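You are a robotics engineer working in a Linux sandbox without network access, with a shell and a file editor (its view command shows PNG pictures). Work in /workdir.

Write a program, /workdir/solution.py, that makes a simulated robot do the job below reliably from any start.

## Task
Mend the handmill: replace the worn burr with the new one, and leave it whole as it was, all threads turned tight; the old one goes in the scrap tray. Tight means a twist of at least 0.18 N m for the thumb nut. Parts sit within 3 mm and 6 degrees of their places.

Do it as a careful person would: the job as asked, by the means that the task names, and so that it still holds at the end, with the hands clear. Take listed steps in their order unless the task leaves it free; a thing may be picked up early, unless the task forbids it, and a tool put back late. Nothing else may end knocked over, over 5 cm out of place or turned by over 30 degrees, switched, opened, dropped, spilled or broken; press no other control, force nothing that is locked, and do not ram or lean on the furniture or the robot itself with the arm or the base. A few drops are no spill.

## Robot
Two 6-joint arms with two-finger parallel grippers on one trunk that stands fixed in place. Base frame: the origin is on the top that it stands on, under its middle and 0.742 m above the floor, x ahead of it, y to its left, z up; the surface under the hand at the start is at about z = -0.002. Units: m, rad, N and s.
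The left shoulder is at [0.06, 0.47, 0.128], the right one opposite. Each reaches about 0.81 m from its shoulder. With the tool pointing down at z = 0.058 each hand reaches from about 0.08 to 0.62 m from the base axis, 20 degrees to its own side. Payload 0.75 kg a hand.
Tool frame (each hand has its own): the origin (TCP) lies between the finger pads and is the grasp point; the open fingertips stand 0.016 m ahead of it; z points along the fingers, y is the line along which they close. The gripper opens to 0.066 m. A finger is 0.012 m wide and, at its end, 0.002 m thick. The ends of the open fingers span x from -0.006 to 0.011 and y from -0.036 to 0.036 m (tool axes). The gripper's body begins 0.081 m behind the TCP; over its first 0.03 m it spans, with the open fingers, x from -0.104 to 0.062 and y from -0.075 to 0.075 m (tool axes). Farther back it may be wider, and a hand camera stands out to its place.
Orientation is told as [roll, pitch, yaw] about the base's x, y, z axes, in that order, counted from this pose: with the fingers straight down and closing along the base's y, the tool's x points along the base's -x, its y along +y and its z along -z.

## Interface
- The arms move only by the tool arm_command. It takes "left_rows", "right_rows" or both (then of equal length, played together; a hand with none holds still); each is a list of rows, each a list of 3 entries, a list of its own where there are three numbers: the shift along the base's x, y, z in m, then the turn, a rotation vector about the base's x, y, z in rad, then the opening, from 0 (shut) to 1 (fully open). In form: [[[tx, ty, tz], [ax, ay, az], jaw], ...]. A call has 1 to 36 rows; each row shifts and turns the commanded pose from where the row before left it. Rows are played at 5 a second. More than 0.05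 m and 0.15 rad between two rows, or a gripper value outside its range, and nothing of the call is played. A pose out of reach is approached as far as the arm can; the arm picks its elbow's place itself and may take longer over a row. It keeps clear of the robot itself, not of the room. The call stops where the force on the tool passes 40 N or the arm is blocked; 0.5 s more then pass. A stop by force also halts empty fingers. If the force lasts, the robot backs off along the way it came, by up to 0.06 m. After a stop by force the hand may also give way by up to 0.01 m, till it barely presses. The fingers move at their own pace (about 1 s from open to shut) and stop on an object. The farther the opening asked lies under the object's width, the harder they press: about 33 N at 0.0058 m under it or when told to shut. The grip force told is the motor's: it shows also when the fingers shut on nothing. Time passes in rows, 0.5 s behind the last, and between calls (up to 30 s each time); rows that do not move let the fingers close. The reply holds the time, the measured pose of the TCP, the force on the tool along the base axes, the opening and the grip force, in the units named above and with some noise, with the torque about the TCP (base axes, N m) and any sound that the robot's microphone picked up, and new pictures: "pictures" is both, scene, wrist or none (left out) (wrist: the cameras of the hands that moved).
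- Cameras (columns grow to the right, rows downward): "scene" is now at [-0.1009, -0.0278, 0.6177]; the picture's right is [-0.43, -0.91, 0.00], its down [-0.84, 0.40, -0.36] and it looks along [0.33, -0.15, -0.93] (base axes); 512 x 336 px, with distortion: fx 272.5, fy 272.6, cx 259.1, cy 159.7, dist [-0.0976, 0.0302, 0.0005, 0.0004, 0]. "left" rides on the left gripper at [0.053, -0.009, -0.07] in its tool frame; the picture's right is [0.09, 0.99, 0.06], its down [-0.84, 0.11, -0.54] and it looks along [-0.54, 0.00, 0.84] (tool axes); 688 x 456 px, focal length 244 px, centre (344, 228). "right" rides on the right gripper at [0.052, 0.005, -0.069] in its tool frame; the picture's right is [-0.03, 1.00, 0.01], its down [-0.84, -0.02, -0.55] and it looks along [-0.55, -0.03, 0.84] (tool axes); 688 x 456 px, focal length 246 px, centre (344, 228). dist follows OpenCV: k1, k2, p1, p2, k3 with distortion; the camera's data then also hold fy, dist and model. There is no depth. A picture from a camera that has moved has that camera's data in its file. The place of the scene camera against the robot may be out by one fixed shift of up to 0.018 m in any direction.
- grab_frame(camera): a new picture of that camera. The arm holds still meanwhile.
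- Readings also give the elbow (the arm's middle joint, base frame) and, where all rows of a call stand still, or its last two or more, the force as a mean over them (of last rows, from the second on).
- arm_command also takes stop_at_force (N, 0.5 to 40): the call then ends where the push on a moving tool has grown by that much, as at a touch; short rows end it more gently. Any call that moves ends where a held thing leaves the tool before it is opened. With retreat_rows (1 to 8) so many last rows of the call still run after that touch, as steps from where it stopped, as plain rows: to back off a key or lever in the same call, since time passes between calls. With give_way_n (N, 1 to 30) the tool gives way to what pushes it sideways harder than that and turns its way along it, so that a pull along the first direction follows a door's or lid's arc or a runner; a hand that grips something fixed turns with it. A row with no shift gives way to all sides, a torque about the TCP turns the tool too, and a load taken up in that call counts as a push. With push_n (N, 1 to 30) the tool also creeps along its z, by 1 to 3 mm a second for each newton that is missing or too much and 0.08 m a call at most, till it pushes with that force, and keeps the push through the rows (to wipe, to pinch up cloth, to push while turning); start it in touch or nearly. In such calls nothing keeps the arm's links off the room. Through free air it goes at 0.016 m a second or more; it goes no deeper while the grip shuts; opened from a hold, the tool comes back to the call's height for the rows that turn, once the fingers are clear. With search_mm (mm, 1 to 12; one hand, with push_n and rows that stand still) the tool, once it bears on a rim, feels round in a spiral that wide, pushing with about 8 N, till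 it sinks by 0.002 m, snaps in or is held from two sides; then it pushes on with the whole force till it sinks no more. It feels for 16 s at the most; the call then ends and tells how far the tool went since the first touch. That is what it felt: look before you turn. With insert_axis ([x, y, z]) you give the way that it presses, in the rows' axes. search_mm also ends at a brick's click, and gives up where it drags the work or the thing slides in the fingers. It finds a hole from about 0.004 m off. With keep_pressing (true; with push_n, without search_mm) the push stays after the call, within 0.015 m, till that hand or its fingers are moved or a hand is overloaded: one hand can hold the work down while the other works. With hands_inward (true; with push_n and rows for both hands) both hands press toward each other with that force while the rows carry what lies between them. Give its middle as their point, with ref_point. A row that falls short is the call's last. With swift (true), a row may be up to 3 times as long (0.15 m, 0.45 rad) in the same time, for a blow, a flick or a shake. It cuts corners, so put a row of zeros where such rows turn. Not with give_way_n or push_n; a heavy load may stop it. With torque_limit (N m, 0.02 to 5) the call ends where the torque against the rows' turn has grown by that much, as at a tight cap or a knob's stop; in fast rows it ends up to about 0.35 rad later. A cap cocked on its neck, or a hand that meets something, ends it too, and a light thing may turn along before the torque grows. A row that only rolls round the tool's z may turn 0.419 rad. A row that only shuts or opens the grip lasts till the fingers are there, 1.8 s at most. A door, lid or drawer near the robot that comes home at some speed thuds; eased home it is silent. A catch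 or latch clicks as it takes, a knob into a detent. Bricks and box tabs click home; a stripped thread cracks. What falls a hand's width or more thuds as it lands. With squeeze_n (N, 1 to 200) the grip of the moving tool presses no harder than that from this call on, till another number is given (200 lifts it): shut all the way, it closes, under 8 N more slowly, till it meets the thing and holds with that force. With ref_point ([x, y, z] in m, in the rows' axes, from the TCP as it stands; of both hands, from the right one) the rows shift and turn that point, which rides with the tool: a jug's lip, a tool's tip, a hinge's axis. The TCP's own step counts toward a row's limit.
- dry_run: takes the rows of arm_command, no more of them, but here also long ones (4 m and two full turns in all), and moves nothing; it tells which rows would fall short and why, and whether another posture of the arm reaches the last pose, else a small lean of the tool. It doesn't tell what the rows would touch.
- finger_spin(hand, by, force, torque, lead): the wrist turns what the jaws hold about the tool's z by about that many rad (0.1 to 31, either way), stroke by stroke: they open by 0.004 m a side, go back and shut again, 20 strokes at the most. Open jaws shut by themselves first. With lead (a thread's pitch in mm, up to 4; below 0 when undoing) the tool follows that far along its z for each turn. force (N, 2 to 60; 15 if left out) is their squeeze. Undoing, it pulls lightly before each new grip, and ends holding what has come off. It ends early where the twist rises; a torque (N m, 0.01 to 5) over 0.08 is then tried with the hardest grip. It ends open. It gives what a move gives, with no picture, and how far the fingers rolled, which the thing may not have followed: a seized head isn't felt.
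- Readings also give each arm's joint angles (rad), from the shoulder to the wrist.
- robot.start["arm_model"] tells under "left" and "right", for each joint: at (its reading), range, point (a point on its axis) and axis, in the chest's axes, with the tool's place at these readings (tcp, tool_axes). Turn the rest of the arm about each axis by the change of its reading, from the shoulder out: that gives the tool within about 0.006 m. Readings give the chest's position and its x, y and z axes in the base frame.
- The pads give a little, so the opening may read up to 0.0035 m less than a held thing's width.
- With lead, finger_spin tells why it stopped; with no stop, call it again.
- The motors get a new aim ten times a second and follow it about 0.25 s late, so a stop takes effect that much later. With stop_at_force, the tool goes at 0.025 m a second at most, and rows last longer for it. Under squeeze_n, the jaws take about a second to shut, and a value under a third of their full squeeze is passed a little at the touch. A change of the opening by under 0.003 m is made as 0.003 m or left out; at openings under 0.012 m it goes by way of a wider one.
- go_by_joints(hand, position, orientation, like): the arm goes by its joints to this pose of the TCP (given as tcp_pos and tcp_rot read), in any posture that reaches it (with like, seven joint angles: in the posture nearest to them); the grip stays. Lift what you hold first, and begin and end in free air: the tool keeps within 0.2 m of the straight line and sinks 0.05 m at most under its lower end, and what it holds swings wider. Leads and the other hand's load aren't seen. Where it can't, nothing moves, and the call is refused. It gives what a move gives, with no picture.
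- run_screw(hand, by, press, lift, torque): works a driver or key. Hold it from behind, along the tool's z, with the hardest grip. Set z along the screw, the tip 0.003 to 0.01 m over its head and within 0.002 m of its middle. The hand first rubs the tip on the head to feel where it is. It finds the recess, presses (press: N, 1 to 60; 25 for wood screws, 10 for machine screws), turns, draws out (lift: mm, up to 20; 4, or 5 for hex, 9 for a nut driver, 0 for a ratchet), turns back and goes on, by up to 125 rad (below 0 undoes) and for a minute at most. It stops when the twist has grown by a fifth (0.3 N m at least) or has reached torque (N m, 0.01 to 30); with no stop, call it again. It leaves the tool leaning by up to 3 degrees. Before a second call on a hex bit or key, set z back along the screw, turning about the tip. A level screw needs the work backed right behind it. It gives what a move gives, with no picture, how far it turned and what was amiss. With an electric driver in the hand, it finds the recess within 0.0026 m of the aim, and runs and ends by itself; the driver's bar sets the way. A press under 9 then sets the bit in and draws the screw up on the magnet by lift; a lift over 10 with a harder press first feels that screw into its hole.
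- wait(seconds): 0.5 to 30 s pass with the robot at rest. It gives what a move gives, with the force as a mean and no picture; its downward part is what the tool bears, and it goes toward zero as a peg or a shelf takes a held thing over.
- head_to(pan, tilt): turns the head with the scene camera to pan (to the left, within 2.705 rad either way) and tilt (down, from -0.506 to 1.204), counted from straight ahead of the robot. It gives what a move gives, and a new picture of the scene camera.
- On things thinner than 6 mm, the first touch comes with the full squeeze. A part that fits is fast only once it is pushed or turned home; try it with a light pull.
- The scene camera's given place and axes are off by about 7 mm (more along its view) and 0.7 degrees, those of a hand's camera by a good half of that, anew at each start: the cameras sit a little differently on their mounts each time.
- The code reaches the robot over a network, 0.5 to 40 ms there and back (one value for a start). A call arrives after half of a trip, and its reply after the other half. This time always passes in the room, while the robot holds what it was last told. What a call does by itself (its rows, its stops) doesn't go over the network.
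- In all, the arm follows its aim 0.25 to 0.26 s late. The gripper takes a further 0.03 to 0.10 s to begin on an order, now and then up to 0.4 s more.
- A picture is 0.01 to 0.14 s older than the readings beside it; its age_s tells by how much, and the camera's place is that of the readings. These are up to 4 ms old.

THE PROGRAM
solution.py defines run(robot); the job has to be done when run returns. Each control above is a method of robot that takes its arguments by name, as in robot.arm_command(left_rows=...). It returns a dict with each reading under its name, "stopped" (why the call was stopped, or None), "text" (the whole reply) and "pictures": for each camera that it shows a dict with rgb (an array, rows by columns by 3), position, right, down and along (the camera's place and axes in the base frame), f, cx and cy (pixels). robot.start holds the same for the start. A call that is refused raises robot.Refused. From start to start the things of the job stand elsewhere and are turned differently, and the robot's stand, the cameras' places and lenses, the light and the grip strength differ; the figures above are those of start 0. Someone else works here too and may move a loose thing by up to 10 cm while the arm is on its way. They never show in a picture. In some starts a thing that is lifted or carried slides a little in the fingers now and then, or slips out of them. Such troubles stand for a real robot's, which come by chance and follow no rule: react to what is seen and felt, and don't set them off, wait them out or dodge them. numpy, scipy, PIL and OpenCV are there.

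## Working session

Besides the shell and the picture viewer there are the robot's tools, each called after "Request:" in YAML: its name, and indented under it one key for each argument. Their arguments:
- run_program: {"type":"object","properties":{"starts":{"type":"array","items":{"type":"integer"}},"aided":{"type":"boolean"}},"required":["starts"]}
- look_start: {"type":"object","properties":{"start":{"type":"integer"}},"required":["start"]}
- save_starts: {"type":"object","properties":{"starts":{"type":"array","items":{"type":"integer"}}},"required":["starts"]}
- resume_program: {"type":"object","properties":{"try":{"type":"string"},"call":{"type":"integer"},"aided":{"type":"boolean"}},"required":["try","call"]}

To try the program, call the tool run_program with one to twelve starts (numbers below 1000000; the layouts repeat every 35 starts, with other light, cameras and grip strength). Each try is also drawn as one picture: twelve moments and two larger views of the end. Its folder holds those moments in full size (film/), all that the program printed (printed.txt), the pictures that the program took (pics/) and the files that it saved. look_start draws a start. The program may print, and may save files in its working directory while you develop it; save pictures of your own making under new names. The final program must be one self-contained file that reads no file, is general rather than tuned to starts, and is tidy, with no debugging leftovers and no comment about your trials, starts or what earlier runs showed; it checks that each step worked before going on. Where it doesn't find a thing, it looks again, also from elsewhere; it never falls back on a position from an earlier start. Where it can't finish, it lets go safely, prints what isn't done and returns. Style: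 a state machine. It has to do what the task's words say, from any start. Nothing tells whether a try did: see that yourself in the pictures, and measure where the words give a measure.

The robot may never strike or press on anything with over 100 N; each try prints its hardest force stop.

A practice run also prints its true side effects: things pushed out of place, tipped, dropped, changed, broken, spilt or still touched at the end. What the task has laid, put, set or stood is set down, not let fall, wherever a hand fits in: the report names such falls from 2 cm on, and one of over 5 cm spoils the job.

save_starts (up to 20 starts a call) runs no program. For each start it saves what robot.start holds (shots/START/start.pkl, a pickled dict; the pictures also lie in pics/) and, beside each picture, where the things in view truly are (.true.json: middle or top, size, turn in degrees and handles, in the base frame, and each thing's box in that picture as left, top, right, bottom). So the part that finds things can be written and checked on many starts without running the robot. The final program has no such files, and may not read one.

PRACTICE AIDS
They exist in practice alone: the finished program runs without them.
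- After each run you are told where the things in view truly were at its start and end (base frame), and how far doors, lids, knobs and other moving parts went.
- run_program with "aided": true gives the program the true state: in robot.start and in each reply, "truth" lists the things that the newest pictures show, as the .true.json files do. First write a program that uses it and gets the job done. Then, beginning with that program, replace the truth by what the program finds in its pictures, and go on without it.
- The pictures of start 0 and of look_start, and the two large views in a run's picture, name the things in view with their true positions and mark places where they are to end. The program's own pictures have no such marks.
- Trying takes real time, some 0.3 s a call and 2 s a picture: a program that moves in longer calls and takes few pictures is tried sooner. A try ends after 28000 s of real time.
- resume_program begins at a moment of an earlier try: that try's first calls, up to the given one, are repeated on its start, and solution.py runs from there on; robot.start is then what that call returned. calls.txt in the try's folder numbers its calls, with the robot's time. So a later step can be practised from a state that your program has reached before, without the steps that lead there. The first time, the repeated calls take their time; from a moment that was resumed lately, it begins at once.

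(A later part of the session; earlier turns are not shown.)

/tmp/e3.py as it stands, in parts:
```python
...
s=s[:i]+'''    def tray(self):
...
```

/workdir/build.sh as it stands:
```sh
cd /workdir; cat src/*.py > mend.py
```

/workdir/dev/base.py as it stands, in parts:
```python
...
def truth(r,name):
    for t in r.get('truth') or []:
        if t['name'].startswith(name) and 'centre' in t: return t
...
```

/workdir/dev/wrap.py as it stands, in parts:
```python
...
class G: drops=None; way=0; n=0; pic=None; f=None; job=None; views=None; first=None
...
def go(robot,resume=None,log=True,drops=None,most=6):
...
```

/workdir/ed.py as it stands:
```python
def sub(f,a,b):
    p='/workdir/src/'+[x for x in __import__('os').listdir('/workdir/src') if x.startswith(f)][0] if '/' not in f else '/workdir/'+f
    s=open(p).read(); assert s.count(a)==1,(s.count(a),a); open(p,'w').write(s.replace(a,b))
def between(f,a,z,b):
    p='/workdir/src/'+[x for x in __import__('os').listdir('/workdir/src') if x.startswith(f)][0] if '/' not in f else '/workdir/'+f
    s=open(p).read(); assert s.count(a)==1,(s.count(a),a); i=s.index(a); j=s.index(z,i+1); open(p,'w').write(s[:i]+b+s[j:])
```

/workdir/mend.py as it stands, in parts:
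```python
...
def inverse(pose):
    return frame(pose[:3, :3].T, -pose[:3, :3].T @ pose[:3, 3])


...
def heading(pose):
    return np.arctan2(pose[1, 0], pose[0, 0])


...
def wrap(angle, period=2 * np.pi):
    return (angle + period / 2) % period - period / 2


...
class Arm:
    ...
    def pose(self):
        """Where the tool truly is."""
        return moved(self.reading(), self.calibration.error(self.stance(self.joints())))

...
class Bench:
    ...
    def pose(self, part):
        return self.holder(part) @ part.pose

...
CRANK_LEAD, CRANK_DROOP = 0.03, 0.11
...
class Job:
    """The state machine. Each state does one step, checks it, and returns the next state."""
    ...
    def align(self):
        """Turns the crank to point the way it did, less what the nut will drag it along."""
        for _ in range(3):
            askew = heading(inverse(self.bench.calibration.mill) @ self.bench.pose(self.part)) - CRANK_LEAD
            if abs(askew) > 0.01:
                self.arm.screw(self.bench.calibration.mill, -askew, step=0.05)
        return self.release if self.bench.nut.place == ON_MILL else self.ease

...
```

Request:
run_program:
  starts: [746,747,748,749,750,751,752,753,754,755,756,757]

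```text
start 746: the program ran to its end; ended at 939 s after 511 calls; force stops 0; side effects: none; picture: runs/057_start746/film.png
truly, at the start (base frame, m): new burr middle [0.216, -0.125, 0.001], turned -10.0 degrees; runner with its shaft middle [0.192, 0.041, 0.123], turned -89.0 degrees; brass hopper middle [0.192, 0.041, 0.104], turned -89.0 degrees; crank middle [0.192, 0.002, 0.174], turned -89.0 degrees; thumb nut middle [0.192, 0.041, 0.172], turned -89.0 degrees; scrap tray top [0.173, -0.305, -0.002], turned -97.0 degrees; leaflet middle [0.434, 0.389, 0.119], turned -72.0 degrees; sealed herb jar middle [0.556, -0.178, 0.067], turned -66.0 degrees; scrap tray middle [0.173, -0.305, 0.005], turned -97.0 degrees; sealed herb jar middle [0.576, -0.325, 0.067], turned -84.0 degrees; sealed herb jar middle [0.547, -0.433, 0.067], turned -73.0 degrees
truly, at the end (base frame, m): runner with its shaft middle [0.192, 0.042, 0.123], turned -87.0 degrees; brass hopper middle [0.192, 0.04, 0.104], turned -90.0 degrees; crank middle [0.194, 0.003, 0.174], turned -88.0 degrees; thumb nut middle [0.192, 0.041, 0.172], turned -173.0 degrees; worn burr middle [0.174, -0.305, 0.005], turned -13.0 degrees; scrap tray top [0.173, -0.305, -0.002], turned -97.0 degrees; leaflet middle [0.434, 0.389, 0.119], turned -72.0 degrees; scrap tray middle [0.173, -0.305, 0.005], turned -97.0 degrees; sealed herb jar middle [0.547, -0.433, 0.067], turned -73.0 degrees
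The thumb nut took a twist of 0.35 N m.
The handmill is mended.

start 747: the program ran to its end; ended at 931 s after 509 calls; force stops 0; side effects: none; picture: runs/057_start747/film.png
truly, at the start (base frame, m): new burr middle [0.159, -0.285, 0.0], turned 138.0 degrees; runner with its shaft middle [0.192, 0.057, 0.125], turned -87.0 degrees; brass hopper middle [0.192, 0.057, 0.105], turned -87.0 degrees; crank middle [0.195, 0.017, 0.178], turned -87.0 degrees; thumb nut middle [0.192, 0.057, 0.176], turned -87.0 degrees; scrap tray top [0.284, -0.159, -0.003], turned 101.0 degrees; leaflet middle [0.408, 0.344, 0.12], turned -95.0 degrees; scrap tray middle [0.284, -0.159, 0.004], turned 101.0 degrees; sealed herb jar middle [0.582, -0.154, 0.068], turned -119.0 degrees; sealed herb jar middle [0.576, -0.288, 0.068], turned -80.0 degrees; sealed herb jar middle [0.556, -0.407, 0.068], turned -105.0 degrees
truly, at the end (base frame, m): runner with its shaft middle [0.192, 0.057, 0.125], turned -85.0 degrees; brass hopper middle [0.193, 0.055, 0.105], turned -88.0 degrees; crank middle [0.195, 0.018, 0.178], turned -86.0 degrees; thumb nut middle [0.192, 0.057, 0.176], turned 18.0 degrees; worn burr middle [0.282, -0.162, 0.004], turned 30.0 degrees; scrap tray top [0.284, -0.159, -0.003], turned 101.0 degrees; leaflet middle [0.408, 0.344, 0.12], turned -95.0 degrees; scrap tray middle [0.284, -0.159, 0.004], turned 101.0 degrees; sealed herb jar middle [0.556, -0.407, 0.068], turned -105.0 degrees
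The thumb nut took a twist of 0.33 N m.
The handmill is mended.

start 748: the program ran to its end; ended at 901 s after 501 calls; force stops 0; side effects: none; picture: runs/057_start748/film.png
truly, at the start (base frame, m): new burr middle [0.277, -0.061, 0.004], turned -146.0 degrees; runner with its shaft middle [0.145, 0.061, 0.125], turned -86.0 degrees; brass hopper middle [0.145, 0.061, 0.106], turned -86.0 degrees; crank middle [0.148, 0.021, 0.174], turned -86.0 degrees; thumb nut middle [0.145, 0.061, 0.175], turned 1.0 degrees; scrap tray top [0.061, -0.238, 0.002], turned 90.0 degrees; sealed herb jar middle [0.539, -0.121, 0.07], turned -84.0 degrees; leaflet middle [0.383, 0.359, 0.13], turned -76.0 degrees; sealed herb jar middle [0.492, -0.275, 0.07], turned -94.0 degrees; scrap tray middle [0.061, -0.238, 0.008], turned 90.0 degrees
truly, at the end (base frame, m): runner with its shaft middle [0.145, 0.062, 0.125], turned -85.0 degrees; brass hopper middle [0.145, 0.059, 0.106], turned -86.0 degrees; crank middle [0.148, 0.023, 0.176], turned -86.0 degrees; thumb nut middle [0.145, 0.061, 0.174], turned -166.0 degrees; worn burr middle [0.063, -0.236, 0.008], turned 167.0 degrees; scrap tray top [0.061, -0.238, 0.002], turned 90.0 degrees; leaflet middle [0.383, 0.359, 0.13], turned -76.0 degrees; sealed herb jar middle [0.492, -0.275, 0.07], turned -94.0 degrees; scrap tray middle [0.061, -0.238, 0.008], turned 90.0 degrees; sealed herb jar middle [0.532, -0.415, 0.07], turned -84.0 degrees
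The thumb nut took a twist of 0.32 N m.
The handmill is mended.

start 749: the program ran to its end; ended at 1071 s after 635 calls; force stops 0; side effects: none; picture: runs/057_start749/film.png
truly, at the start (base frame, m): new burr middle [0.084, -0.1, 0.001], turned 2.0 degrees; runner with its shaft middle [0.196, 0.029, 0.124], turned -90.0 degrees; brass hopper middle [0.196, 0.029, 0.105], turned -90.0 degrees; crank middle [0.196, -0.011, 0.176], turned -90.0 degrees; thumb nut middle [0.196, 0.029, 0.175], turned 11.0 degrees; scrap tray top [0.297, -0.369, -0.001], turned 142.0 degrees; leaflet middle [0.449, 0.345, 0.131], turned -76.0 degrees; sealed herb jar middle [0.529, -0.237, 0.065], turned -150.0 degrees; scrap tray middle [0.297, -0.369, 0.005], turned 142.0 degrees; sealed herb jar middle [0.578, -0.339, 0.065], turned -85.0 degrees; sealed herb jar middle [0.552, -0.454, 0.065], turned -57.0 degrees
truly, at the end (base frame, m): runner with its shaft middle [0.196, 0.029, 0.124], turned -87.0 degrees; brass hopper middle [0.196, 0.028, 0.105], turned -90.0 degrees; crank middle [0.197, -0.011, 0.176], turned -90.0 degrees; thumb nut middle [0.196, 0.029, 0.175], turned -101.0 degrees; worn burr middle [0.295, -0.37, 0.005], turned 120.0 degrees; scrap tray top [0.297, -0.369, -0.001], turned 142.0 degrees; leaflet middle [0.449, 0.345, 0.131], turned -76.0 degrees; scrap tray middle [0.297, -0.369, 0.005], turned 142.0 degrees; sealed herb jar middle [0.529, -0.237, 0.065], turned -150.0 degrees; sealed herb jar middle [0.552, -0.454, 0.065], turned -57.0 degrees
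Trouble: the fingers missed the worn burr.
Trouble: the new burr is not where it was.
The thumb nut took a twist of 0.34 N m.
The thumb nut took a twist of 0.33 N m.
The handmill is mended.

start 750: the program ran to its end; ended at 1042 s after 590 calls; force stops 0; side effects: none; picture: runs/057_start750/film.png
truly, at the start (base frame, m): new burr middle [0.32, -0.256, 0.004], turned -125.0 degrees; runner with its shaft middle [0.163, 0.074, 0.134], turned -84.0 degrees; brass hopper middle [0.163, 0.074, 0.113], turned -84.0 degrees; crank middle [0.167, 0.033, 0.189], turned -84.0 degrees; thumb nut middle [0.163, 0.074, 0.186], turned -84.0 degrees; scrap tray top [0.168, -0.076, 0.001], turned -99.0 degrees; scrap tray middle [0.168, -0.076, 0.008], turned -99.0 degrees; sealed herb jar middle [0.526, -0.131, 0.07], turned -148.0 degrees; leaflet middle [0.397, 0.386, 0.138], turned -95.0 degrees; sealed herb jar middle [0.556, -0.26, 0.07], turned -48.0 degrees
truly, at the end (base frame, m): runner with its shaft middle [0.163, 0.074, 0.134], turned -79.0 degrees; brass hopper middle [0.164, 0.073, 0.113], turned -85.0 degrees; crank middle [0.169, 0.033, 0.188], turned -83.0 degrees; thumb nut middle [0.163, 0.074, 0.186], turned -7.0 degrees; worn burr middle [0.167, -0.073, 0.008], turned -14.0 degrees; scrap tray top [0.168, -0.076, 0.001], turned -99.0 degrees; leaflet middle [0.397, 0.386, 0.138], turned -95.0 degrees
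The thumb nut took a twist of 0.32 N m.
The thumb nut took a twist of 0.32 N m.
The handmill is mended.

start 751: the program ran to its end; ended at 962 s after 515 calls; force stops 0; side effects: none; picture: runs/057_start751/film.png
truly, at the start (base frame, m): new burr middle [0.211, -0.085, 0.001], turned 64.0 degrees; runner with its shaft middle [0.186, 0.083, 0.122], turned -86.0 degrees; brass hopper middle [0.186, 0.083, 0.103], turned -86.0 degrees; crank middle [0.189, 0.044, 0.171], turned -86.0 degrees; thumb nut middle [0.186, 0.083, 0.172], turned -83.0 degrees; scrap tray top [0.086, -0.266, -0.001], turned -89.0 degrees; leaflet middle [0.428, 0.303, 0.118], turned -65.0 degrees; scrap tray middle [0.086, -0.266, 0.005], turned -89.0 degrees; sealed herb jar middle [0.572, -0.126, 0.067], turned -82.0 degrees; sealed herb jar middle [0.547, -0.252, 0.067], turned -97.0 degrees
truly, at the end (base frame, m): runner with its shaft middle [0.186, 0.083, 0.122], turned -84.0 degrees; brass hopper middle [0.187, 0.082, 0.103], turned -87.0 degrees; crank middle [0.189, 0.045, 0.173], turned -85.0 degrees; thumb nut middle [0.186, 0.083, 0.171], turned 47.0 degrees; worn burr middle [0.088, -0.265, 0.005], turned 16.0 degrees; scrap tray top [0.086, -0.268, -0.001], turned -89.0 degrees; leaflet middle [0.428, 0.303, 0.118], turned -65.0 degrees; scrap tray middle [0.086, -0.268, 0.005], turned -89.0 degrees; sealed herb jar middle [0.547, -0.252, 0.067], turned -97.0 degrees
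Trouble: the new burr is not where it was.
The thumb nut took a twist of 0.33 N m.
The handmill is mended.

start 752: the program ran to its end; ended at 952 s after 515 calls; force stops 0; side effects: none; picture: runs/057_start752/film.png
truly, at the start (base frame, m): new burr middle [0.168, -0.195, 0.005], turned 35.0 degrees; runner with its shaft middle [0.152, 0.074, 0.127], turned -92.0 degrees; brass hopper middle [0.152, 0.074, 0.108], turned -92.0 degrees; crank middle [0.151, 0.034, 0.177], turned -92.0 degrees; thumb nut middle [0.152, 0.074, 0.177], turned 144.0 degrees; scrap tray top [0.041, -0.258, 0.002], turned -92.0 degrees; sealed herb jar middle [0.471, -0.184, 0.07], turned -122.0 degrees; sealed herb jar middle [0.472, -0.305, 0.07], turned -102.0 degrees; leaflet middle [0.458, 0.268, 0.134], turned -91.0 degrees; scrap tray middle [0.041, -0.258, 0.009], turned -92.0 degrees; sealed herb jar middle [0.524, -0.464, 0.07], turned -97.0 degrees
truly, at the end (base frame, m): runner with its shaft middle [0.152, 0.075, 0.127], turned -91.0 degrees; brass hopper middle [0.153, 0.073, 0.108], turned -92.0 degrees; crank middle [0.151, 0.036, 0.179], turned -92.0 degrees; thumb nut middle [0.152, 0.074, 0.177], turned 40.0 degrees; worn burr middle [0.043, -0.26, 0.009], turned 163.0 degrees; scrap tray top [0.041, -0.258, 0.002], turned -92.0 degrees; leaflet middle [0.458, 0.268, 0.134], turned -91.0 degrees; sealed herb jar middle [0.472, -0.305, 0.07], turned -102.0 degrees; scrap tray middle [0.041, -0.258, 0.009], turned -92.0 degrees; sealed herb jar middle [0.524, -0.464, 0.07], turned -97.0 degrees; sealed herb jar middle [0.471, -0.184, 0.07], turned -122.0 degrees
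The thumb nut took a twist of 0.33 N m.
The handmill is mended.

start 753: the program ran to its end; ended at 910 s after 502 calls; force stops 0; side effects: none; picture: runs/057_start753/film.png
truly, at the start (base frame, m): new burr middle [0.269, 0.004, 0.0], turned -101.0 degrees; runner with its shaft middle [0.168, 0.054, 0.126], turned -92.0 degrees; brass hopper middle [0.168, 0.054, 0.107], turned -92.0 degrees; crank middle [0.167, 0.012, 0.176], turned -92.0 degrees; thumb nut middle [0.168, 0.054, 0.18], turned -81.0 degrees; scrap tray top [0.124, -0.269, -0.003], turned 164.0 degrees; sealed herb jar middle [0.501, -0.185, 0.065], turned -120.0 degrees; leaflet middle [0.457, 0.309, 0.131], turned -95.0 degrees; scrap tray middle [0.124, -0.269, 0.004], turned 164.0 degrees
truly, at the end (base frame, m): runner with its shaft middle [0.168, 0.054, 0.126], turned -90.0 degrees; brass hopper middle [0.168, 0.053, 0.107], turned -92.0 degrees; crank middle [0.167, 0.014, 0.179], turned -92.0 degrees; thumb nut middle [0.168, 0.054, 0.177], turned 176.0 degrees; worn burr middle [0.126, -0.272, 0.004], turned 134.0 degrees; scrap tray top [0.124, -0.269, -0.003], turned 164.0 degrees; leaflet middle [0.457, 0.309, 0.131], turned -95.0 degrees; scrap tray middle [0.124, -0.269, 0.004], turned 164.0 degrees; sealed herb jar middle [0.526, -0.368, 0.065], turned -61.0 degrees
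The thumb nut took a twist of 0.32 N m.
The handmill is mended.

start 754: the program ran to its end; ended at 1043 s after 584 calls; force stops 0; side effects: none; picture: runs/057_start754/film.png
truly, at the start (base frame, m): new burr middle [0.291, -0.189, 0.005], turned -63.0 degrees; runner with its shaft middle [0.126, 0.081, 0.126], turned -93.0 degrees; brass hopper middle [0.126, 0.081, 0.107], turned -93.0 degrees; crank middle [0.125, 0.042, 0.177], turned -93.0 degrees; thumb nut middle [0.126, 0.081, 0.175], turned -93.0 degrees; scrap tray top [0.014, -0.246, 0.003], turned -116.0 degrees; sealed herb jar middle [0.444, -0.153, 0.071], turned -45.0 degrees; sealed herb jar middle [0.475, -0.273, 0.071], turned -102.0 degrees; leaflet middle [0.343, 0.393, 0.128], turned -80.0 degrees; scrap tray middle [0.014, -0.246, 0.01], turned -116.0 degrees
truly, at the end (base frame, m): runner with its shaft middle [0.127, 0.081, 0.126], turned -91.0 degrees; brass hopper middle [0.126, 0.079, 0.107], turned -94.0 degrees; crank middle [0.126, 0.043, 0.177], turned -92.0 degrees; thumb nut middle [0.126, 0.081, 0.175], turned -114.0 degrees; worn burr middle [0.014, -0.244, 0.009], turned 136.0 degrees; scrap tray top [0.014, -0.246, 0.003], turned -116.0 degrees; leaflet middle [0.343, 0.393, 0.128], turned -80.0 degrees; sealed herb jar middle [0.473, -0.451, 0.071], turned -30.0 degrees; sealed herb jar middle [0.475, -0.273, 0.071], turned -102.0 degrees; sealed herb jar middle [0.444, -0.153, 0.071], turned -45.0 degrees; scrap tray middle [0.014, -0.246, 0.01], turned -116.0 degrees
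The thumb nut took a twist of 0.33 N m.
The handmill is mended.

start 755: the program ran to its end; ended at 929 s after 498 calls; force stops 0; side effects: none; picture: runs/057_start755/film.png
truly, at the start (base frame, m): new burr middle [0.002, -0.337, 0.006], turned 106.0 degrees; runner with its shaft middle [0.136, 0.077, 0.134], turned -84.0 degrees; brass hopper middle [0.136, 0.077, 0.114], turned -84.0 degrees; crank middle [0.14, 0.036, 0.189], turned -84.0 degrees; thumb nut middle [0.136, 0.077, 0.187], turned -84.0 degrees; scrap tray top [0.243, -0.244, 0.003], turned -74.0 degrees; leaflet middle [0.365, 0.438, 0.131], turned -84.0 degrees; scrap tray middle [0.243, -0.244, 0.01], turned -74.0 degrees; sealed herb jar middle [0.506, -0.127, 0.071], turned -46.0 degrees; sealed herb jar middle [0.55, -0.254, 0.071], turned -79.0 degrees; sealed herb jar middle [0.565, -0.405, 0.071], turned -79.0 degrees
truly, at the end (base frame, m): runner with its shaft middle [0.135, 0.078, 0.134], turned -83.0 degrees; brass hopper middle [0.137, 0.076, 0.114], turned -85.0 degrees; crank middle [0.14, 0.037, 0.189], turned -84.0 degrees; thumb nut middle [0.136, 0.077, 0.187], turned -169.0 degrees; worn burr middle [0.243, -0.244, 0.01], turned -15.0 degrees; scrap tray top [0.243, -0.244, 0.003], turned -74.0 degrees; leaflet middle [0.365, 0.438, 0.131], turned -84.0 degrees; scrap tray middle [0.243, -0.244, 0.01], turned -74.0 degrees
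Trouble: the right arm was held up: out of reach.
The thumb nut took a twist of 0.33 N m.
The handmill is mended.

start 756: the program ran to its end; ended at 874 s after 484 calls; force stops 0; side effects: none; picture: runs/057_start756/film.png
truly, at the start (base frame, m): new burr middle [0.186, -0.313, 0.0], turned -7.0 degrees; runner with its shaft middle [0.165, 0.049, 0.123], turned -86.0 degrees; brass hopper middle [0.165, 0.049, 0.104], turned -86.0 degrees; crank middle [0.168, 0.009, 0.172], turned -86.0 degrees; thumb nut middle [0.165, 0.049, 0.174], turned 160.0 degrees; scrap tray top [0.236, -0.172, -0.002], turned 83.0 degrees; leaflet middle [0.403, 0.293, 0.131], turned -70.0 degrees; scrap tray middle [0.236, -0.172, 0.005], turned 83.0 degrees; sealed herb jar middle [0.558, -0.137, 0.064], turned -135.0 degrees; sealed herb jar middle [0.555, -0.297, 0.064], turned -96.0 degrees
truly, at the end (base frame, m): runner with its shaft middle [0.165, 0.05, 0.123], turned -85.0 degrees; brass hopper middle [0.165, 0.048, 0.104], turned -86.0 degrees; crank middle [0.168, 0.011, 0.174], turned -85.0 degrees; thumb nut middle [0.165, 0.049, 0.172], turned 79.0 degrees; worn burr middle [0.235, -0.172, 0.004], turned 15.0 degrees; scrap tray top [0.236, -0.172, -0.002], turned 83.0 degrees; leaflet middle [0.403, 0.293, 0.131], turned -70.0 degrees; scrap tray middle [0.236, -0.172, 0.005], turned 83.0 degrees; sealed herb jar middle [0.555, -0.297, 0.064], turned -96.0 degrees
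Trouble: the new burr is not where it was.
The thumb nut took a twist of 0.32 N m.
The handmill is mended.

start 757: the program ran to its end; ended at 1048 s after 580 calls; force stops 0; side effects: none; picture: runs/057_start757/film.png
truly, at the start (base frame, m): new burr middle [0.282, -0.25, 0.002], turned 72.0 degrees; runner with its shaft middle [0.196, 0.054, 0.132], turned -85.0 degrees; brass hopper middle [0.196, 0.054, 0.112], turned -85.0 degrees; crank middle [0.2, 0.013, 0.187], turned -85.0 degrees; thumb nut middle [0.196, 0.054, 0.184], turned -85.0 degrees; scrap tray top [0.332, -0.092, -0.001], turned 80.0 degrees; scrap tray middle [0.332, -0.092, 0.006], turned 80.0 degrees; sealed herb jar middle [0.599, -0.109, 0.069], turned -113.0 degrees; leaflet middle [0.462, 0.378, 0.131], turned -85.0 degrees; sealed herb jar middle [0.606, -0.283, 0.069], turned -80.0 degrees
truly, at the end (base frame, m): runner with its shaft middle [0.196, 0.055, 0.132], turned -84.0 degrees; brass hopper middle [0.196, 0.053, 0.112], turned -86.0 degrees; crank middle [0.2, 0.014, 0.186], turned -85.0 degrees; thumb nut middle [0.196, 0.054, 0.184], turned 97.0 degrees; worn burr middle [0.337, -0.092, 0.006], turned 1.0 degrees; scrap tray top [0.332, -0.092, -0.001], turned 80.0 degrees; leaflet middle [0.462, 0.378, 0.131], turned -85.0 degrees
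Trouble: the crank slipped out of the fingers.
The thumb nut took a twist of 0.32 N m.
The handmill is mended.
```

```bash
cd /workdir; cat dev/wrap.py; cat dev/sol_dev.py; for r in runs/045_*; do echo $r $(grep -n "INSPECT" $r/trace.txt | head -1 | cut -c1-40); done
```

```text
"""dev wrapper: logs calls, prints traces, saves checkpoints"""
import sys; sys.path.insert(0,'/workdir/dev'); sys.path.insert(0,'/workdir')
import mend, pickle, time, os, shutil, copy
from mend import *
from base import Log, truth, extra
np.set_printoptions(precision=1,suppress=True,linewidth=190)
TN={'thumb nut':'thumb','crank':'crank','hopper':'brass','runner':'runner','worn burr':'worn','new burr':'new'}
class G: drops=None; way=0; n=0; pic=None; f=None; job=None; views=None; first=None
def say(*a): print(G.n,*a,file=G.f,flush=True)
def sp(p): return f"{p[:3,3]*1e3} r{np.degrees(Rotation.from_matrix(p[:3,:3]).as_euler('xyz'))}"
def patch(cls,name):
    def deco(fn):
        old=getattr(cls,name); setattr(cls,name,lambda s,*a,**k: fn(old,s,*a,**k))
    return deco
@patch(Link,'call')
def _(old,s,name,**k):
    G.n+=1; drop=None
    if name=='arm_command' and G.job and G.drops and G.job.goal:
        arm=G.job.arm; key=arm.side+'_rows'; tag=(G.job.part.name,G.job.goal==ON_MILL)
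        if not arm.load: G.way=0
        elif tag in G.drops and key in k:
            aim=arm.aim; left=2
            for i,row in enumerate(k[key]):
                G.way+=norm(row[0]); aim=moved(aim,np.r_[row[1],row[0]])
                if G.way>G.drops[tag]:
                    row[2]=min(1.,(arm.gap()+.012)/.066); drop=key; left-=1
                    if not left: k[key]=k[key][:i+1]; break
            if drop: say('   DROP',tag,G.drops.pop(tag)); print('(test drop)',tag)
    r=old(s,name,**k)
    if drop:
        G.n+=1; d=offset(arm.reading(),aim); r=dict(old(s,name,**{drop:[[d[3:].tolist(),d[:3].tolist(),row[2]]]})); r['stopped']='the held thing left the tool'
    if r.get('pictures'): G.pic=r
    x=[l for l in extra(r) if 'stops so far' not in l] if name=='arm_command' else 0
    if x: say('   !',x)
    return r
def keep(view,body,fit,tag):
    if G.views and fit.pose is not None: pickle.dump((G.n,tag,fit.quality,view.project(apply(fit.pose,view.outline(body,fit.pose)[0]))),G.views); G.views.flush()
@patch(View,'fit')
def _(old,s,body,*a,**k):
    G.fit=old(s,body,*a,**k); G.body=body; return G.fit
def anchor(b):
    t=G.first; return b.calibration.mill[:3,3]-[*t['centre'][:2],t['foot_top_z'][0]-69.5*b.unit] if t else None
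@patch(Bench,'sight_mill')
def _(old,s,arm,view,near):
    p=inverse(s.calibration.mill)@arm.pose(); vp=view.pose; ok=old(s,arm,view,near); q=inverse(s.calibration.mill)@arm.pose()
    v2=copy.copy(view); v2.pose=vp; keep(v2,G.body,G.fit,'mill')
    raw=inverse(G.fit.pose)@vp@inverse(arm.camera) if G.fit.pose is not None else p
    say(f'   mill {arm.side[0]} q{G.fit.quality:.2f} raw',offset(raw,p)*1e3,'took',offset(q,p)*1e3,f'unit {s.unit*1e3:.3f} yaw {np.degrees(heading(s.calibration.mill)):.1f}',s.calibration.mill[:3,3]*1e3); return ok
@patch(Bench,'measure')
def _(old,s,part,view,*a,**k):
    p=s.pose(part); ok=old(s,part,view,*a,**k); q=s.pose(part); keep(view,G.body,G.fit,part.name); t=truth(G.pic,TN[part.name]); e=''
    if t and G.first: e=f"ERR {(apply(q,np.array([40*(part.name=='crank'),0,part.bulk[-1][2]/2])*s.unit)-anchor(s)-t['centre'])*1e3} yaw {np.degrees(wrap(heading(q)-np.radians(t['yaw']),6.283/part.ways)):.0f} tilt {np.degrees(lean(q)):.0f}/{t['tilt']}"
    say(f'   {part.name} {part.place} q{G.fit.quality:.2f} d',offset(q,p)*1e3,sp(part.pose),e); return ok
@patch(Bench,'candidates')
def _(old,s,part,view,*a):
    r=old(s,part,view,*a); say('   cand',part.name,[(round(float(f.quality),2),f.pose[:3,3]*1e3,round(np.degrees(lean(f.pose)))) for f in r[:2]],(t:=truth(G.pic,TN[part.name])) and (t['centre'],t['tilt']))
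    for f in r[:1]: keep(view,s.body(part),f,'cand')
    return r
@patch(Bench,'find_lodged')
def _(old,s,part,views):
    f=old(s,part,views)
    if f.pose is not None: say('   lodged',round(float(f.quality),2),s.middle(part,f.pose)*1e3,round(np.degrees(lean(f.pose))),(t:=truth(G.pic,TN[part.name])) and (t['centre'],t['tilt']))
    return f
@patch(Job,'see_load')
def _(old,s):
    g=s.grip
    try: old(s)
    finally: say('   slide',s.part.name,offset(s.part.pose@g@shift(*FINGERTIPS),shift(*FINGERTIPS))*1e3)
@patch(TableMap,'tray')
def _(old,s,*a):
    r=old(s,*a); say('   tray',r is not None and sp(r)); return r
@patch(Bench,'turned_over')
def _(old,s,*a): r=old(s,*a); say('   turned over',r is not None,round(G.fit.quality,2)); return r
@patch(Pilot,'face_table')
def _(old,s,x,y): say('   face',s.arm.side,round(x,3),round(y,3)); old(s,x,y)
@patch(Arm,'shut')
def _(old,s): old(s); say('   shut',s.gap(),s.tells('grasp_force'))
@patch(Arm,'settle')
def _(old,s,goal,*a,**k):
    n=G.n; old(s,goal,*a,**k); say('   settle',G.n-n,offset(s.pose(),goal)*1e3)
@patch(Arm,'glide')
def _(old,s,goal,*a,**k):
    old(s,goal,*a,**k)
    if k.get('learn') is False: say('   push',offset(s.pose(),goal)*1e3,'F',s.tells('ft_force'),f'h {G.job.height():.1f}')
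@patch(Arm,'screw')
def _(old,s,*a,**k):
    r=old(s,*a,**k); say(f'   screw {r} q6 {s.joints()[5]:.3f} twist {s.twist():.2f} gap {s.gap()}',(inverse(s.pose())@G.job.bench.on_spindle(183))[:3,3]*1e3,s.tells('ft_force')); return r
STATES='survey choose seek approach take unscrew lift park scrap mount align ease start_thread screw_down tighten slacken release check inspect recover give_up finish'.split()
def state(name):
    old=getattr(Job,name)
    def new(s):
        say(name.upper(),s.part.name,f'clock {s.bench.link.readings["clock"]} cpu {time.process_time():.0f} wall {time.time()-G.t0:.0f}')
        link=s.bench.link; r,rd=link.robot,link.readings; link.robot=None; link.readings={k:v for k,v in rd.items() if k!='pictures'}
        pickle.dump((G.n,name,s,G.first),G.ck); G.ck.flush(); link.robot,link.readings=r,rd
        return old(s)
    setattr(Job,name,new)
for n in STATES:
    if hasattr(Job,n): state(n)
def checkpoints(run):
    import glob; f=open(sorted(glob.glob('/workdir/runs/'+run.rstrip('/')+'*'))[0]+'/ck.pkl','rb')
    while True:
        try: yield pickle.load(f)
        except EOFError: return
def go(robot,resume=None,log=True,drops=None,most=6):
    G.drops=drops
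    G.f=open('trace.txt','w'); G.ck=open('ck.pkl','wb'); G.views=open('views.pkl','wb'); G.t0=time.time()
    if log: robot=Log(robot)
    if resume:
        n,name,job,G.first=[c for c in checkpoints(resume[0]) if c[0]==resume[1]][-1]; G.job=job
        job.bench.link.robot=robot; job.bench.link.readings={**job.bench.link.readings,**robot.start}; first=getattr(job,resume[2] if len(resume)>2 else name)
        for p,q in zip(job.bench.parts,make_parts()):
            p.hold=next((g for g,h in zip(q.holds,p.holds) if h is p.hold),p.hold)
            for k,v in vars(q).items():
                if k not in('landmark','place','pose','side','tipped','missed','hold'): setattr(p,k,v)
        for pl in job.pilots.values(): pl.shunned=getattr(pl,'shunned',[])
        for p in job.bench.parts:
            if getattr(p,'fell',0) and not p.missed: p.missed=(np.zeros(3),)
        keepsurvey=Job.survey
        def once(s): Job.survey=keepsurvey; return first
        Job.survey=once
    else:
        G.first=truth(robot.start,'brass'); G.job=job=Job(robot)
    job.run(); say('END',f'cpu {time.process_time():.0f} wall {time.time()-G.t0:.0f}')
import sys; sys.path.insert(0,'/workdir/dev')
import wrap
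def run(robot): wrap.go(robot)
runs/045_start126 409:497 INSPECT thumb nut clock 860.8 cp
runs/045_start127 414:505 INSPECT thumb nut clock 913.0 cp
runs/045_start128 413:527 INSPECT thumb nut clock 961.4 cp
runs/045_start129 416:506 INSPECT thumb nut clock 937.6 cp
runs/045_start130 408:503 INSPECT thumb nut clock 919.0 cp
runs/045_start131 490:616 INSPECT thumb nut clock 1106.7 c
runs/045_start132 440:536 INSPECT thumb nut clock 991.9 cp
runs/045_start133 474:598 INSPECT thumb nut clock 1085.7 c
runs/045_start134 405:487 INSPECT thumb nut clock 922.9 cp
runs/045_start135 424:568 INSPECT thumb nut clock 1018.2 c
runs/045_start137 443:564 INSPECT thumb nut clock 1000.6 c
runs/045_start138 395:482 INSPECT thumb nut clock 870.0 cp
```

```bash
cd /workdir && python3 - <<'E'
import sys
sys.path.insert(0,'/workdir')
from ed import *
sub('f','''        """Turns the crank to point the way it did, less what the nut will drag it along."""
        for _ in range(3):
            askew = heading(inverse(self.bench.calibration.mill) @ self.bench.pose(self.part)) - CRANK_LEAD
''','''        """Turns the crank to point the way it did, less what the nut will drag it along. It first goes
        past that, so that the runner comes along in spite of the play between them."""
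        for lead in CRANK_LEAD * np.array([-1, -1, 1, 1, 1]):
            askew = heading(inverse(self.bench.calibration.mill) @ self.bench.pose(self.part)) - lead
''')
E
sh build.sh; awk 'length>120' mend.py
cat > solution.py <<'E'
import sys; sys.path.insert(0,'/workdir/dev')
import wrap, mend
old=mend.Job.inspect
def inspect(s):
    nxt=old(s)
    if s.inspections==1:
        t=[wrap.truth(wrap.G.pic,n) for n in ('crank','runner')]
        print('(forced re-align) before:',[x and x['yaw'] for x in t])
        b=s.bench; s.moves=[(b.nut,mend.SLACK),(b.crank,mend.ON_MILL),(b.nut,mend.ON_MILL)]
        return s.choose
    return nxt
mend.Job.inspect=inspect
def run(robot): wrap.go(robot)
E
```

```text
(no output)
```

Request:
run_program:
  starts: [163,164,165,166,167,168]
  aided: true

```text
start 163: the program ran to its end; ended at 1080 s after 622 calls; force stops 0; side effects: none; picture: runs/058_start163/film.png
truly, at the start (base frame, m): new burr middle [0.161, -0.077, 0.003], turned 115.0 degrees; runner with its shaft middle [0.154, 0.065, 0.128], turned -96.0 degrees; brass hopper middle [0.154, 0.065, 0.108], turned -96.0 degrees; crank middle [0.149, 0.024, 0.178], turned -96.0 degrees; thumb nut middle [0.154, 0.065, 0.18], turned 22.0 degrees; scrap tray top [0.105, -0.28, 0.001], turned 98.0 degrees; sealed herb jar middle [0.483, -0.2, 0.067], turned -138.0 degrees; leaflet middle [0.464, 0.227, 0.123], turned -88.0 degrees; sealed herb jar middle [0.474, -0.315, 0.067], turned -74.0 degrees; scrap tray middle [0.105, -0.28, 0.007], turned 98.0 degrees; sealed herb jar middle [0.431, -0.425, 0.067], turned -99.0 degrees
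truly, at the end (base frame, m): runner with its shaft middle [0.153, 0.065, 0.128], turned -95.0 degrees; brass hopper middle [0.153, 0.064, 0.108], turned -97.0 degrees; crank middle [0.149, 0.026, 0.18], turned -96.0 degrees; thumb nut middle [0.154, 0.065, 0.178], turned 96.0 degrees; worn burr middle [0.108, -0.282, 0.007], turned 16.0 degrees; scrap tray top [0.105, -0.281, 0.001], turned 98.0 degrees; sealed herb jar middle [0.431, -0.425, 0.067], turned -99.0 degrees; scrap tray middle [0.105, -0.281, 0.007], turned 98.0 degrees; leaflet middle [0.464, 0.227, 0.123], turned -88.0 degrees; sealed herb jar middle [0.474, -0.315, 0.067], turned -74.0 degrees; sealed herb jar middle [0.483, -0.2, 0.067], turned -138.0 degrees
The thumb nut took a twist of 0.32 N m.
(forced re-align) before: [-96.0, -95.0]
The thumb nut took a twist of 0.32 N m.
The handmill is mended.

start 164: the program ran to its end; ended at 1042 s after 599 calls; force stops 0; side effects: none; picture: runs/058_start164/film.png
truly, at the start (base frame, m): new burr middle [0.215, -0.184, 0.002], turned -81.0 degrees; runner with its shaft middle [0.154, 0.042, 0.137], turned -90.0 degrees; brass hopper middle [0.154, 0.042, 0.116], turned -90.0 degrees; crank middle [0.154, -0.002, 0.193], turned -90.0 degrees; thumb nut middle [0.154, 0.042, 0.192], turned 51.0 degrees; scrap tray top [0.046, -0.295, -0.001], turned -95.0 degrees; leaflet middle [0.351, 0.347, 0.121], turned -69.0 degrees; sealed herb jar middle [0.498, -0.183, 0.065], turned -152.0 degrees; sealed herb jar middle [0.491, -0.321, 0.065], turned -89.0 degrees; scrap tray middle [0.046, -0.295, 0.006], turned -95.0 degrees; sealed herb jar middle [0.504, -0.471, 0.065], turned -52.0 degrees
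truly, at the end (base frame, m): runner with its shaft middle [0.154, 0.042, 0.137], turned -89.0 degrees; brass hopper middle [0.155, 0.041, 0.116], turned -91.0 degrees; crank middle [0.155, 0.0, 0.194], turned -89.0 degrees; thumb nut middle [0.154, 0.042, 0.192], turned 118.0 degrees; worn burr middle [0.048, -0.273, 0.006], turned 164.0 degrees; scrap tray top [0.048, -0.285, -0.001], turned -97.0 degrees; leaflet middle [0.351, 0.347, 0.121], turned -69.0 degrees; sealed herb jar middle [0.491, -0.321, 0.065], turned -89.0 degrees; scrap tray middle [0.048, -0.285, 0.006], turned -97.0 degrees; sealed herb jar middle [0.504, -0.471, 0.065], turned -52.0 degrees
The thumb nut took a twist of 0.37 N m.
(forced re-align) before: [-89.0, -88.0]
The thumb nut took a twist of 0.35 N m.
The handmill is mended.

start 165: the program ran to its end; ended at 1042 s after 614 calls; force stops 0; side effects: none; picture: runs/058_start165/film.png
truly, at the start (base frame, m): new burr middle [0.118, -0.17, 0.0], turned 84.0 degrees; runner with its shaft middle [0.154, 0.054, 0.122], turned -95.0 degrees; brass hopper middle [0.154, 0.054, 0.103], turned -95.0 degrees; crank middle [0.151, 0.014, 0.173], turned -95.0 degrees; thumb nut middle [0.154, 0.054, 0.173], turned 56.0 degrees; scrap tray top [0.21, -0.354, -0.002], turned 76.0 degrees; leaflet middle [0.374, 0.325, 0.121], turned -110.0 degrees; sealed herb jar middle [0.471, -0.189, 0.063], turned -135.0 degrees; sealed herb jar middle [0.501, -0.347, 0.063], turned -90.0 degrees; scrap tray middle [0.21, -0.354, 0.004], turned 76.0 degrees; sealed herb jar middle [0.46, -0.455, 0.063], turned -90.0 degrees
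truly, at the end (base frame, m): runner with its shaft middle [0.154, 0.054, 0.122], turned -93.0 degrees; brass hopper middle [0.153, 0.053, 0.103], turned -95.0 degrees; crank middle [0.152, 0.016, 0.174], turned -93.0 degrees; thumb nut middle [0.154, 0.054, 0.172], turned 178.0 degrees; worn burr middle [0.209, -0.355, 0.004], turned -44.0 degrees; scrap tray top [0.21, -0.353, -0.002], turned 76.0 degrees; leaflet middle [0.374, 0.325, 0.121], turned -110.0 degrees; scrap tray middle [0.21, -0.353, 0.004], turned 76.0 degrees; sealed herb jar middle [0.46, -0.455, 0.063], turned -90.0 degrees; sealed herb jar middle [0.501, -0.347, 0.063], turned -90.0 degrees; sealed herb jar middle [0.471, -0.189, 0.063], turned -135.0 degrees
The thumb nut took a twist of 0.32 N m.
(forced re-align) before: [-95.0, -93.0]
The thumb nut took a twist of 0.33 N m.
The handmill is mended.

start 166: the program ran to its end; ended at 1031 s after 596 calls; force stops 0; side effects: none; picture: runs/058_start166/film.png
truly, at the start (base frame, m): new burr middle [0.153, -0.072, 0.006], turned 84.0 degrees; runner with its shaft middle [0.157, 0.058, 0.128], turned -92.0 degrees; brass hopper middle [0.157, 0.058, 0.109], turned -92.0 degrees; crank middle [0.156, 0.017, 0.177], turned -92.0 degrees; thumb nut middle [0.157, 0.058, 0.18], turned -149.0 degrees; scrap tray top [0.215, -0.344, 0.004], turned -119.0 degrees; leaflet middle [0.407, 0.367, 0.136], turned -77.0 degrees; sealed herb jar middle [0.522, -0.283, 0.072], turned -83.0 degrees; scrap tray middle [0.215, -0.344, 0.01], turned -119.0 degrees; sealed herb jar middle [0.54, -0.163, 0.072], turned -63.0 degrees; sealed herb jar middle [0.494, -0.41, 0.072], turned -66.0 degrees
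truly, at the end (base frame, m): runner with its shaft middle [0.157, 0.057, 0.128], turned -90.0 degrees; brass hopper middle [0.157, 0.058, 0.109], turned -93.0 degrees; crank middle [0.156, 0.018, 0.18], turned -91.0 degrees; thumb nut middle [0.157, 0.058, 0.178], turned 46.0 degrees; worn burr middle [0.214, -0.35, 0.01], turned -13.0 degrees; scrap tray top [0.215, -0.344, 0.004], turned -119.0 degrees; leaflet middle [0.407, 0.367, 0.136], turned -77.0 degrees; scrap tray middle [0.215, -0.344, 0.01], turned -119.0 degrees; sealed herb jar middle [0.494, -0.41, 0.072], turned -66.0 degrees; sealed herb jar middle [0.522, -0.283, 0.072], turned -83.0 degrees
The thumb nut took a twist of 0.32 N m.
(forced re-align) before: [-88.0, -87.0]
The thumb nut took a twist of 0.32 N m.
The handmill is mended.

start 167: the program ran to its end; ended at 1032 s after 594 calls; force stops 0; side effects: none; picture: runs/058_start167/film.png
truly, at the start (base frame, m): new burr middle [0.224, -0.129, 0.002], turned 10.0 degrees; runner with its shaft middle [0.188, 0.061, 0.129], turned -84.0 degrees; brass hopper middle [0.188, 0.061, 0.109], turned -84.0 degrees; crank middle [0.193, 0.019, 0.179], turned -84.0 degrees; thumb nut middle [0.188, 0.061, 0.182], turned -178.0 degrees; scrap tray top [0.121, -0.283, 0.0], turned -74.0 degrees; leaflet middle [0.475, 0.335, 0.132], turned -85.0 degrees; scrap tray middle [0.121, -0.283, 0.007], turned -74.0 degrees; sealed herb jar middle [0.584, -0.105, 0.068], turned -80.0 degrees; sealed herb jar middle [0.59, -0.306, 0.068], turned -115.0 degrees
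truly, at the end (base frame, m): runner with its shaft middle [0.188, 0.06, 0.129], turned -83.0 degrees; brass hopper middle [0.188, 0.059, 0.109], turned -86.0 degrees; crank middle [0.193, 0.02, 0.182], turned -83.0 degrees; thumb nut middle [0.188, 0.061, 0.18], turned -63.0 degrees; worn burr middle [0.122, -0.285, 0.006], turned 32.0 degrees; scrap tray top [0.121, -0.283, 0.0], turned -74.0 degrees; leaflet middle [0.475, 0.335, 0.132], turned -85.0 degrees; scrap tray middle [0.121, -0.283, 0.007], turned -74.0 degrees
The thumb nut took a twist of 0.33 N m.
(forced re-align) before: [-84.0, -83.0]
The thumb nut took a twist of 0.36 N m.
The handmill is mended.

start 168: the program ran to its end; ended at 1172 s after 670 calls; force stops 0; side effects: none; picture: runs/058_start168/film.png
truly, at the start (base frame, m): new burr middle [-0.003, -0.319, 0.006], turned 125.0 degrees; runner with its shaft middle [0.127, 0.067, 0.14], turned -94.0 degrees; brass hopper middle [0.127, 0.067, 0.119], turned -94.0 degrees; crank middle [0.123, 0.024, 0.198], turned -94.0 degrees; thumb nut middle [0.127, 0.067, 0.195], turned -94.0 degrees; scrap tray top [0.186, -0.096, 0.003], turned 177.0 degrees; sealed herb jar middle [0.417, -0.481, 0.075], turned -113.0 degrees; leaflet middle [0.358, 0.31, 0.141], turned -99.0 degrees; sealed herb jar middle [0.431, -0.324, 0.075], turned -67.0 degrees; sealed herb jar middle [0.465, -0.196, 0.075], turned -105.0 degrees; sealed herb jar middle [0.665, -0.428, 0.075], turned 87.0 degrees
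truly, at the end (base frame, m): runner with its shaft middle [0.127, 0.067, 0.14], turned -93.0 degrees; brass hopper middle [0.126, 0.065, 0.119], turned -95.0 degrees; crank middle [0.124, 0.024, 0.197], turned -94.0 degrees; thumb nut middle [0.127, 0.067, 0.195], turned -4.0 degrees; worn burr middle [0.187, -0.093, 0.01], turned -105.0 degrees; scrap tray top [0.186, -0.096, 0.003], turned 177.0 degrees; leaflet middle [0.358, 0.31, 0.141], turned -99.0 degrees; sealed herb jar middle [0.431, -0.324, 0.075], turned -67.0 degrees; sealed herb jar middle [0.417, -0.481, 0.075], turned -113.0 degrees; sealed herb jar middle [0.465, -0.196, 0.075], turned -105.0 degrees
The thumb nut took a twist of 0.37 N m.
(forced re-align) before: [-94.0, -93.0]
The thumb nut took a twist of 0.34 N m.
The handmill is mended.
```

```bash
cd /workdir && grep -n "ALIGN\|INSPECT\|EASE" runs/058_start166/trace.txt | cut -c1-60; n=$(grep "ALIGN" runs/058_start166/trace.txt | head -1 | cut -d' ' -f1); awk -v a=$((n-8)) -v b=$((n+14)) '$1>=a && $1<=b' runs/058_start166/trace.txt | sed -E 's/ +/ /g' | cut -c1-190; n=$(grep "INSPECT" runs/058_start166/trace.txt | head -1 | cut -d' ' -f1); awk -v a=$n -v b=$((n+6)) '$1>=a && $1<=b' runs/058_start166/trace.txt | sed -E 's/ +/ /g' | cut -c1-190; echo; grep " tray " runs/058_start16[3-8]/trace.txt | sed -E 's/ +/ /g' | cut -c1-120
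```

```text
69:103 RELEASE thumb nut clock 248.6 cpu 47 wall 270
99:135 RELEASE crank clock 299.4 cpu 55 wall 317
129:165 RELEASE hopper clock 349.2 cpu 59 wall 360
159:195 RELEASE runner clock 401.6 cpu 63 wall 404
190:226 RELEASE worn burr clock 456.2 cpu 68 wall 452
223:260 RELEASE new burr clock 506.2 cpu 72 wall 497
254:298 RELEASE runner clock 560.7 cpu 75 wall 545
291:349 RELEASE hopper clock 629.1 cpu 79 wall 605
323:386 ALIGN crank clock 689.4 cpu 82 wall 658
327:389 EASE crank clock 691.8 cpu 82 wall 665
331:391 RELEASE crank clock 693.8 cpu 82 wall 670
408:504 RELEASE thumb nut clock 900.3 cpu 89 wall 905
413:508 INSPECT thumb nut clock 904.3 cpu 89 wall 910
425:521 RELEASE thumb nut clock 932.9 cpu 91 wall 932
438:536 ALIGN crank clock 954.3 cpu 94 wall 949
442:539 RELEASE crank clock 957.3 cpu 94 wall 956
486:588 RELEASE thumb nut clock 1012.4 cpu 97 wall 1018
491:592 INSPECT thumb nut clock 1016.4 cpu 98 wall 1023
378 push [-4.7 0.4 1.2 0.2 0.4 0. ] F [ 1.1 -0.7 0.8] h 170.9
380 settle 2 [ 4.3 -0.1 1.3 -0.1 1.1 0.7]
381 crank in a hand q0.73 d [ 3.3 -0.9 -0.1 0. 0.1 0.3] [29.6 0.1 11.8] r[-179.8 -11.3 180. ] ERR [-0.7 -0. 0.7] yaw 0 tilt 0/1
381 slide crank [-3.7 -3.4 0.7 0.6 0.1 3.5]
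384 settle 3 [ 0.7 1.5 -2.3 -0.4 0.1 -0.2]
385 push [-3.5 -2.3 0.6 0.1 -0.3 2.8] F [-0.5 0.4 2. ] h 163.7
386 ALIGN crank clock 689.4 cpu 82 wall 658
387 screw False q6 -0.343 twist 0.07 gap 0.0122 [26. -0.1 -9.8] [-1.7 1. 2.6]
388 screw False q6 -0.295 twist -0.08 gap 0.0122 [ 25.7 0.4 -10. ] [-1.3 0.7 6.6]
389 screw False q6 -0.280 twist -0.03 gap 0.0122 [25.6 0.4 -9.9] [-1.2 0.9 7. ]
389 EASE crank clock 691.8 cpu 82 wall 665
390 screw False q6 -0.249 twist -0.02 gap 0.0122 [27.9 0.3 -8.5] [-0.8 5.5 4.2]
391 crank in a hand q0.83 d [10.9 -3. -8.8 0.2 0.3 0.9] [29.8 0.3 10.9] r[-179.6 -11.9 -179.5] ERR [ 0. -0.3 0.8] yaw 0 tilt 6/6
391 slide crank [-6. 7.5 9.7 0.8 0.1 2.9]
391 RELEASE crank clock 693.8 cpu 82 wall 670
392 push [ 4. -4.1 -0.5 0. 0. 0. ] F [ 0.4 -3.4 1.7] h 163.2
394 CHECK crank clock 698.3 cpu 82 wall 674
395 crank on the mill q0.80 d [-6.3 5.1 0.8 0.1 0.1 -0.2] [-0.3 0.1 1.2] r[0.1 6.3 1.7] ERR [ 0.3 -0. 0.8] yaw 0 tilt 6/6
395 CHOOSE crank clock 698.3 cpu 84 wall 676
395 APPROACH thumb nut clock 698.3 cpu 84 wall 676
400 thumb nut on the table q0.70 d [-0.3 -6.5 0.1 -0. -1. 0.7] [176.2 190.4 -3.4] r[ -0.3 -0. 100. ] ERR [-1.2 -0.1 -0.9] yaw 1 tilt 0/0
400 TAKE thumb nut clock 710.4 cpu 85 wall 684
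508 thumb nut on the mill q0.67 d [ 1.7 0.4 -0.1 -0.1 0.1 -0.8] [-0.1 -0.1 -0.8] r[-0. 0.1 -0. ] ERR [-0.1 0.1 -0.8] yaw 12 tilt 0/0
508 CHOOSE thumb nut clock 904.3 cpu 89 wall 910
508 INSPECT thumb nut clock 904.3 cpu 89 wall 910
508 SEEK crank clock 904.3 cpu 89 wall 910
510 CHOOSE crank clock 912.3 cpu 90 wall 915
510 APPROACH thumb nut clock 912.3 cpu 90 wall 915

runs/058_start163/trace.txt:1 tray [ 92. -284. 19.9] r[ 0. 0. -82.5]
runs/058_start163/trace.txt:27 tray [ 104. -284. 12.7] r[ 0. 0. -82.5]
runs/058_start163/trace.txt:29 tray [ 108. -288. 12.7] r[ 0. 0. -82.5]
runs/058_start163/trace.txt:240 tray [ 112. -284. 14.] r[ 0. 0. -82.5]
runs/058_start163/trace.txt:257 worn burr in the scrap tray q0.76 d [-7.7 4.7 17.1 0.7 -0.2 0.7] [ 112.3 -283.7 0.8] r[-
runs/058_start163/trace.txt:262 tray [ 108. -284. 14.] r[ 0. 0. -82.5]
runs/058_start164/trace.txt:1 tray [ 52. -268. 40.7] r[ 0. 0. 87.1]
runs/058_start164/trace.txt:31 tray [ 56. -292. 13.] r[ 0. 0. 87.1]
runs/058_start164/trace.txt:33 tray [ 56. -296. 13.] r[ 0. 0. 87.1]
runs/058_start164/trace.txt:236 tray [ 56. -276. 14.2] r[ 0. 0. 87.1]
runs/058_start164/trace.txt:249 worn burr in the scrap tray q0.77 d [-11.3 1. -11.8 0.2 2. -0.4] [ 56.3 -274. 0. ] r[ 0.
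runs/058_start164/trace.txt:252 tray [ 56. -288. 14.2] r[ 0. 0. 82.5]
runs/058_start165/trace.txt:1 tray [ 220. -360. -5.4] r[ 0. 0. 73.3]
runs/058_start165/trace.txt:27 tray [ 216. -360. 9.2] r[ 0. 0. 77.9]
runs/058_start165/trace.txt:29 tray [ 216. -356. 9.2] r[ 0. 0. 77.9]
runs/058_start165/trace.txt:230 tray [ 212. -356. 11.1] r[ 0. 0. 73.3]
runs/058_start165/trace.txt:243 worn burr in the scrap tray q0.73 d [ 2.8 5.6 6. -0.1 0.2 0.1] [ 211.5 -355.6 -2.5] r[ -
runs/058_start165/trace.txt:247 tray [ 212. -352. 11.1] r[ 0. 0. 73.3]
runs/058_start166/trace.txt:1 tray [ 228. -344. 15.9] r[ 0. 0. 59.6]
runs/058_start166/trace.txt:28 tray [ 212. -340. 14.5] r[ 0. 0. 59.6]
runs/058_start166/trace.txt:30 tray [ 208. -336. 14.5] r[ 0. 0. 59.6]
runs/058_start166/trace.txt:217 tray [ 212. -348. 16.] r[ 0. 0. 59.6]
runs/058_start166/trace.txt:230 worn burr in the scrap tray q0.74 d [ 5.1 12.4 34.5 1.7 -0.2 1. ] [ 213.8 -348. 3.4] r[ 
runs/058_start166/trace.txt:233 tray [ 216. -340. 16.] r[ 0. 0. 59.6]
runs/058_start167/trace.txt:1 tray [ 120. -292. 10.2] r[ 0. 0. -73.3]
runs/058_start167/trace.txt:27 tray [ 120. -284. 13.6] r[ 0. 0. -73.3]
runs/058_start167/trace.txt:29 tray [ 124. -292. 13.6] r[ 0. 0. -73.3]
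runs/058_start167/trace.txt:226 tray [ 120. -288. 14.2] r[ 0. 0. -77.9]
runs/058_start167/trace.txt:240 worn burr in the scrap tray q0.74 d [ 1.5 9.6 23.1 0.9 0.2 1.6] [ 120.5 -288.2 0.6] r[ 0
runs/058_start167/trace.txt:244 tray [ 120. -284. 14.2] r[ 0. 0. -73.3]
runs/058_start168/trace.txt:1 tray [192. -80. 3.8] r[0. 0. 0.]
runs/058_start168/trace.txt:30 tray [180. -96. 15.1] r[0. 0. 0.]
runs/058_start168/trace.txt:32 tray [184. -96. 15.1] r[ 0. 0. -4.6]
runs/058_start168/trace.txt:278 tray [184. -96. 16.2] r[0. 0. 0.]
runs/058_start168/trace.txt:295 worn burr in the scrap tray q0.79 d [-8.7 -1.9 -3.3 0.2 0.1 0.5] [184.1 -93.9 1.8] r[ -0
runs/058_start168/trace.txt:298 tray [184. -96. 16.2] r[ 0. 0. -4.6]
```

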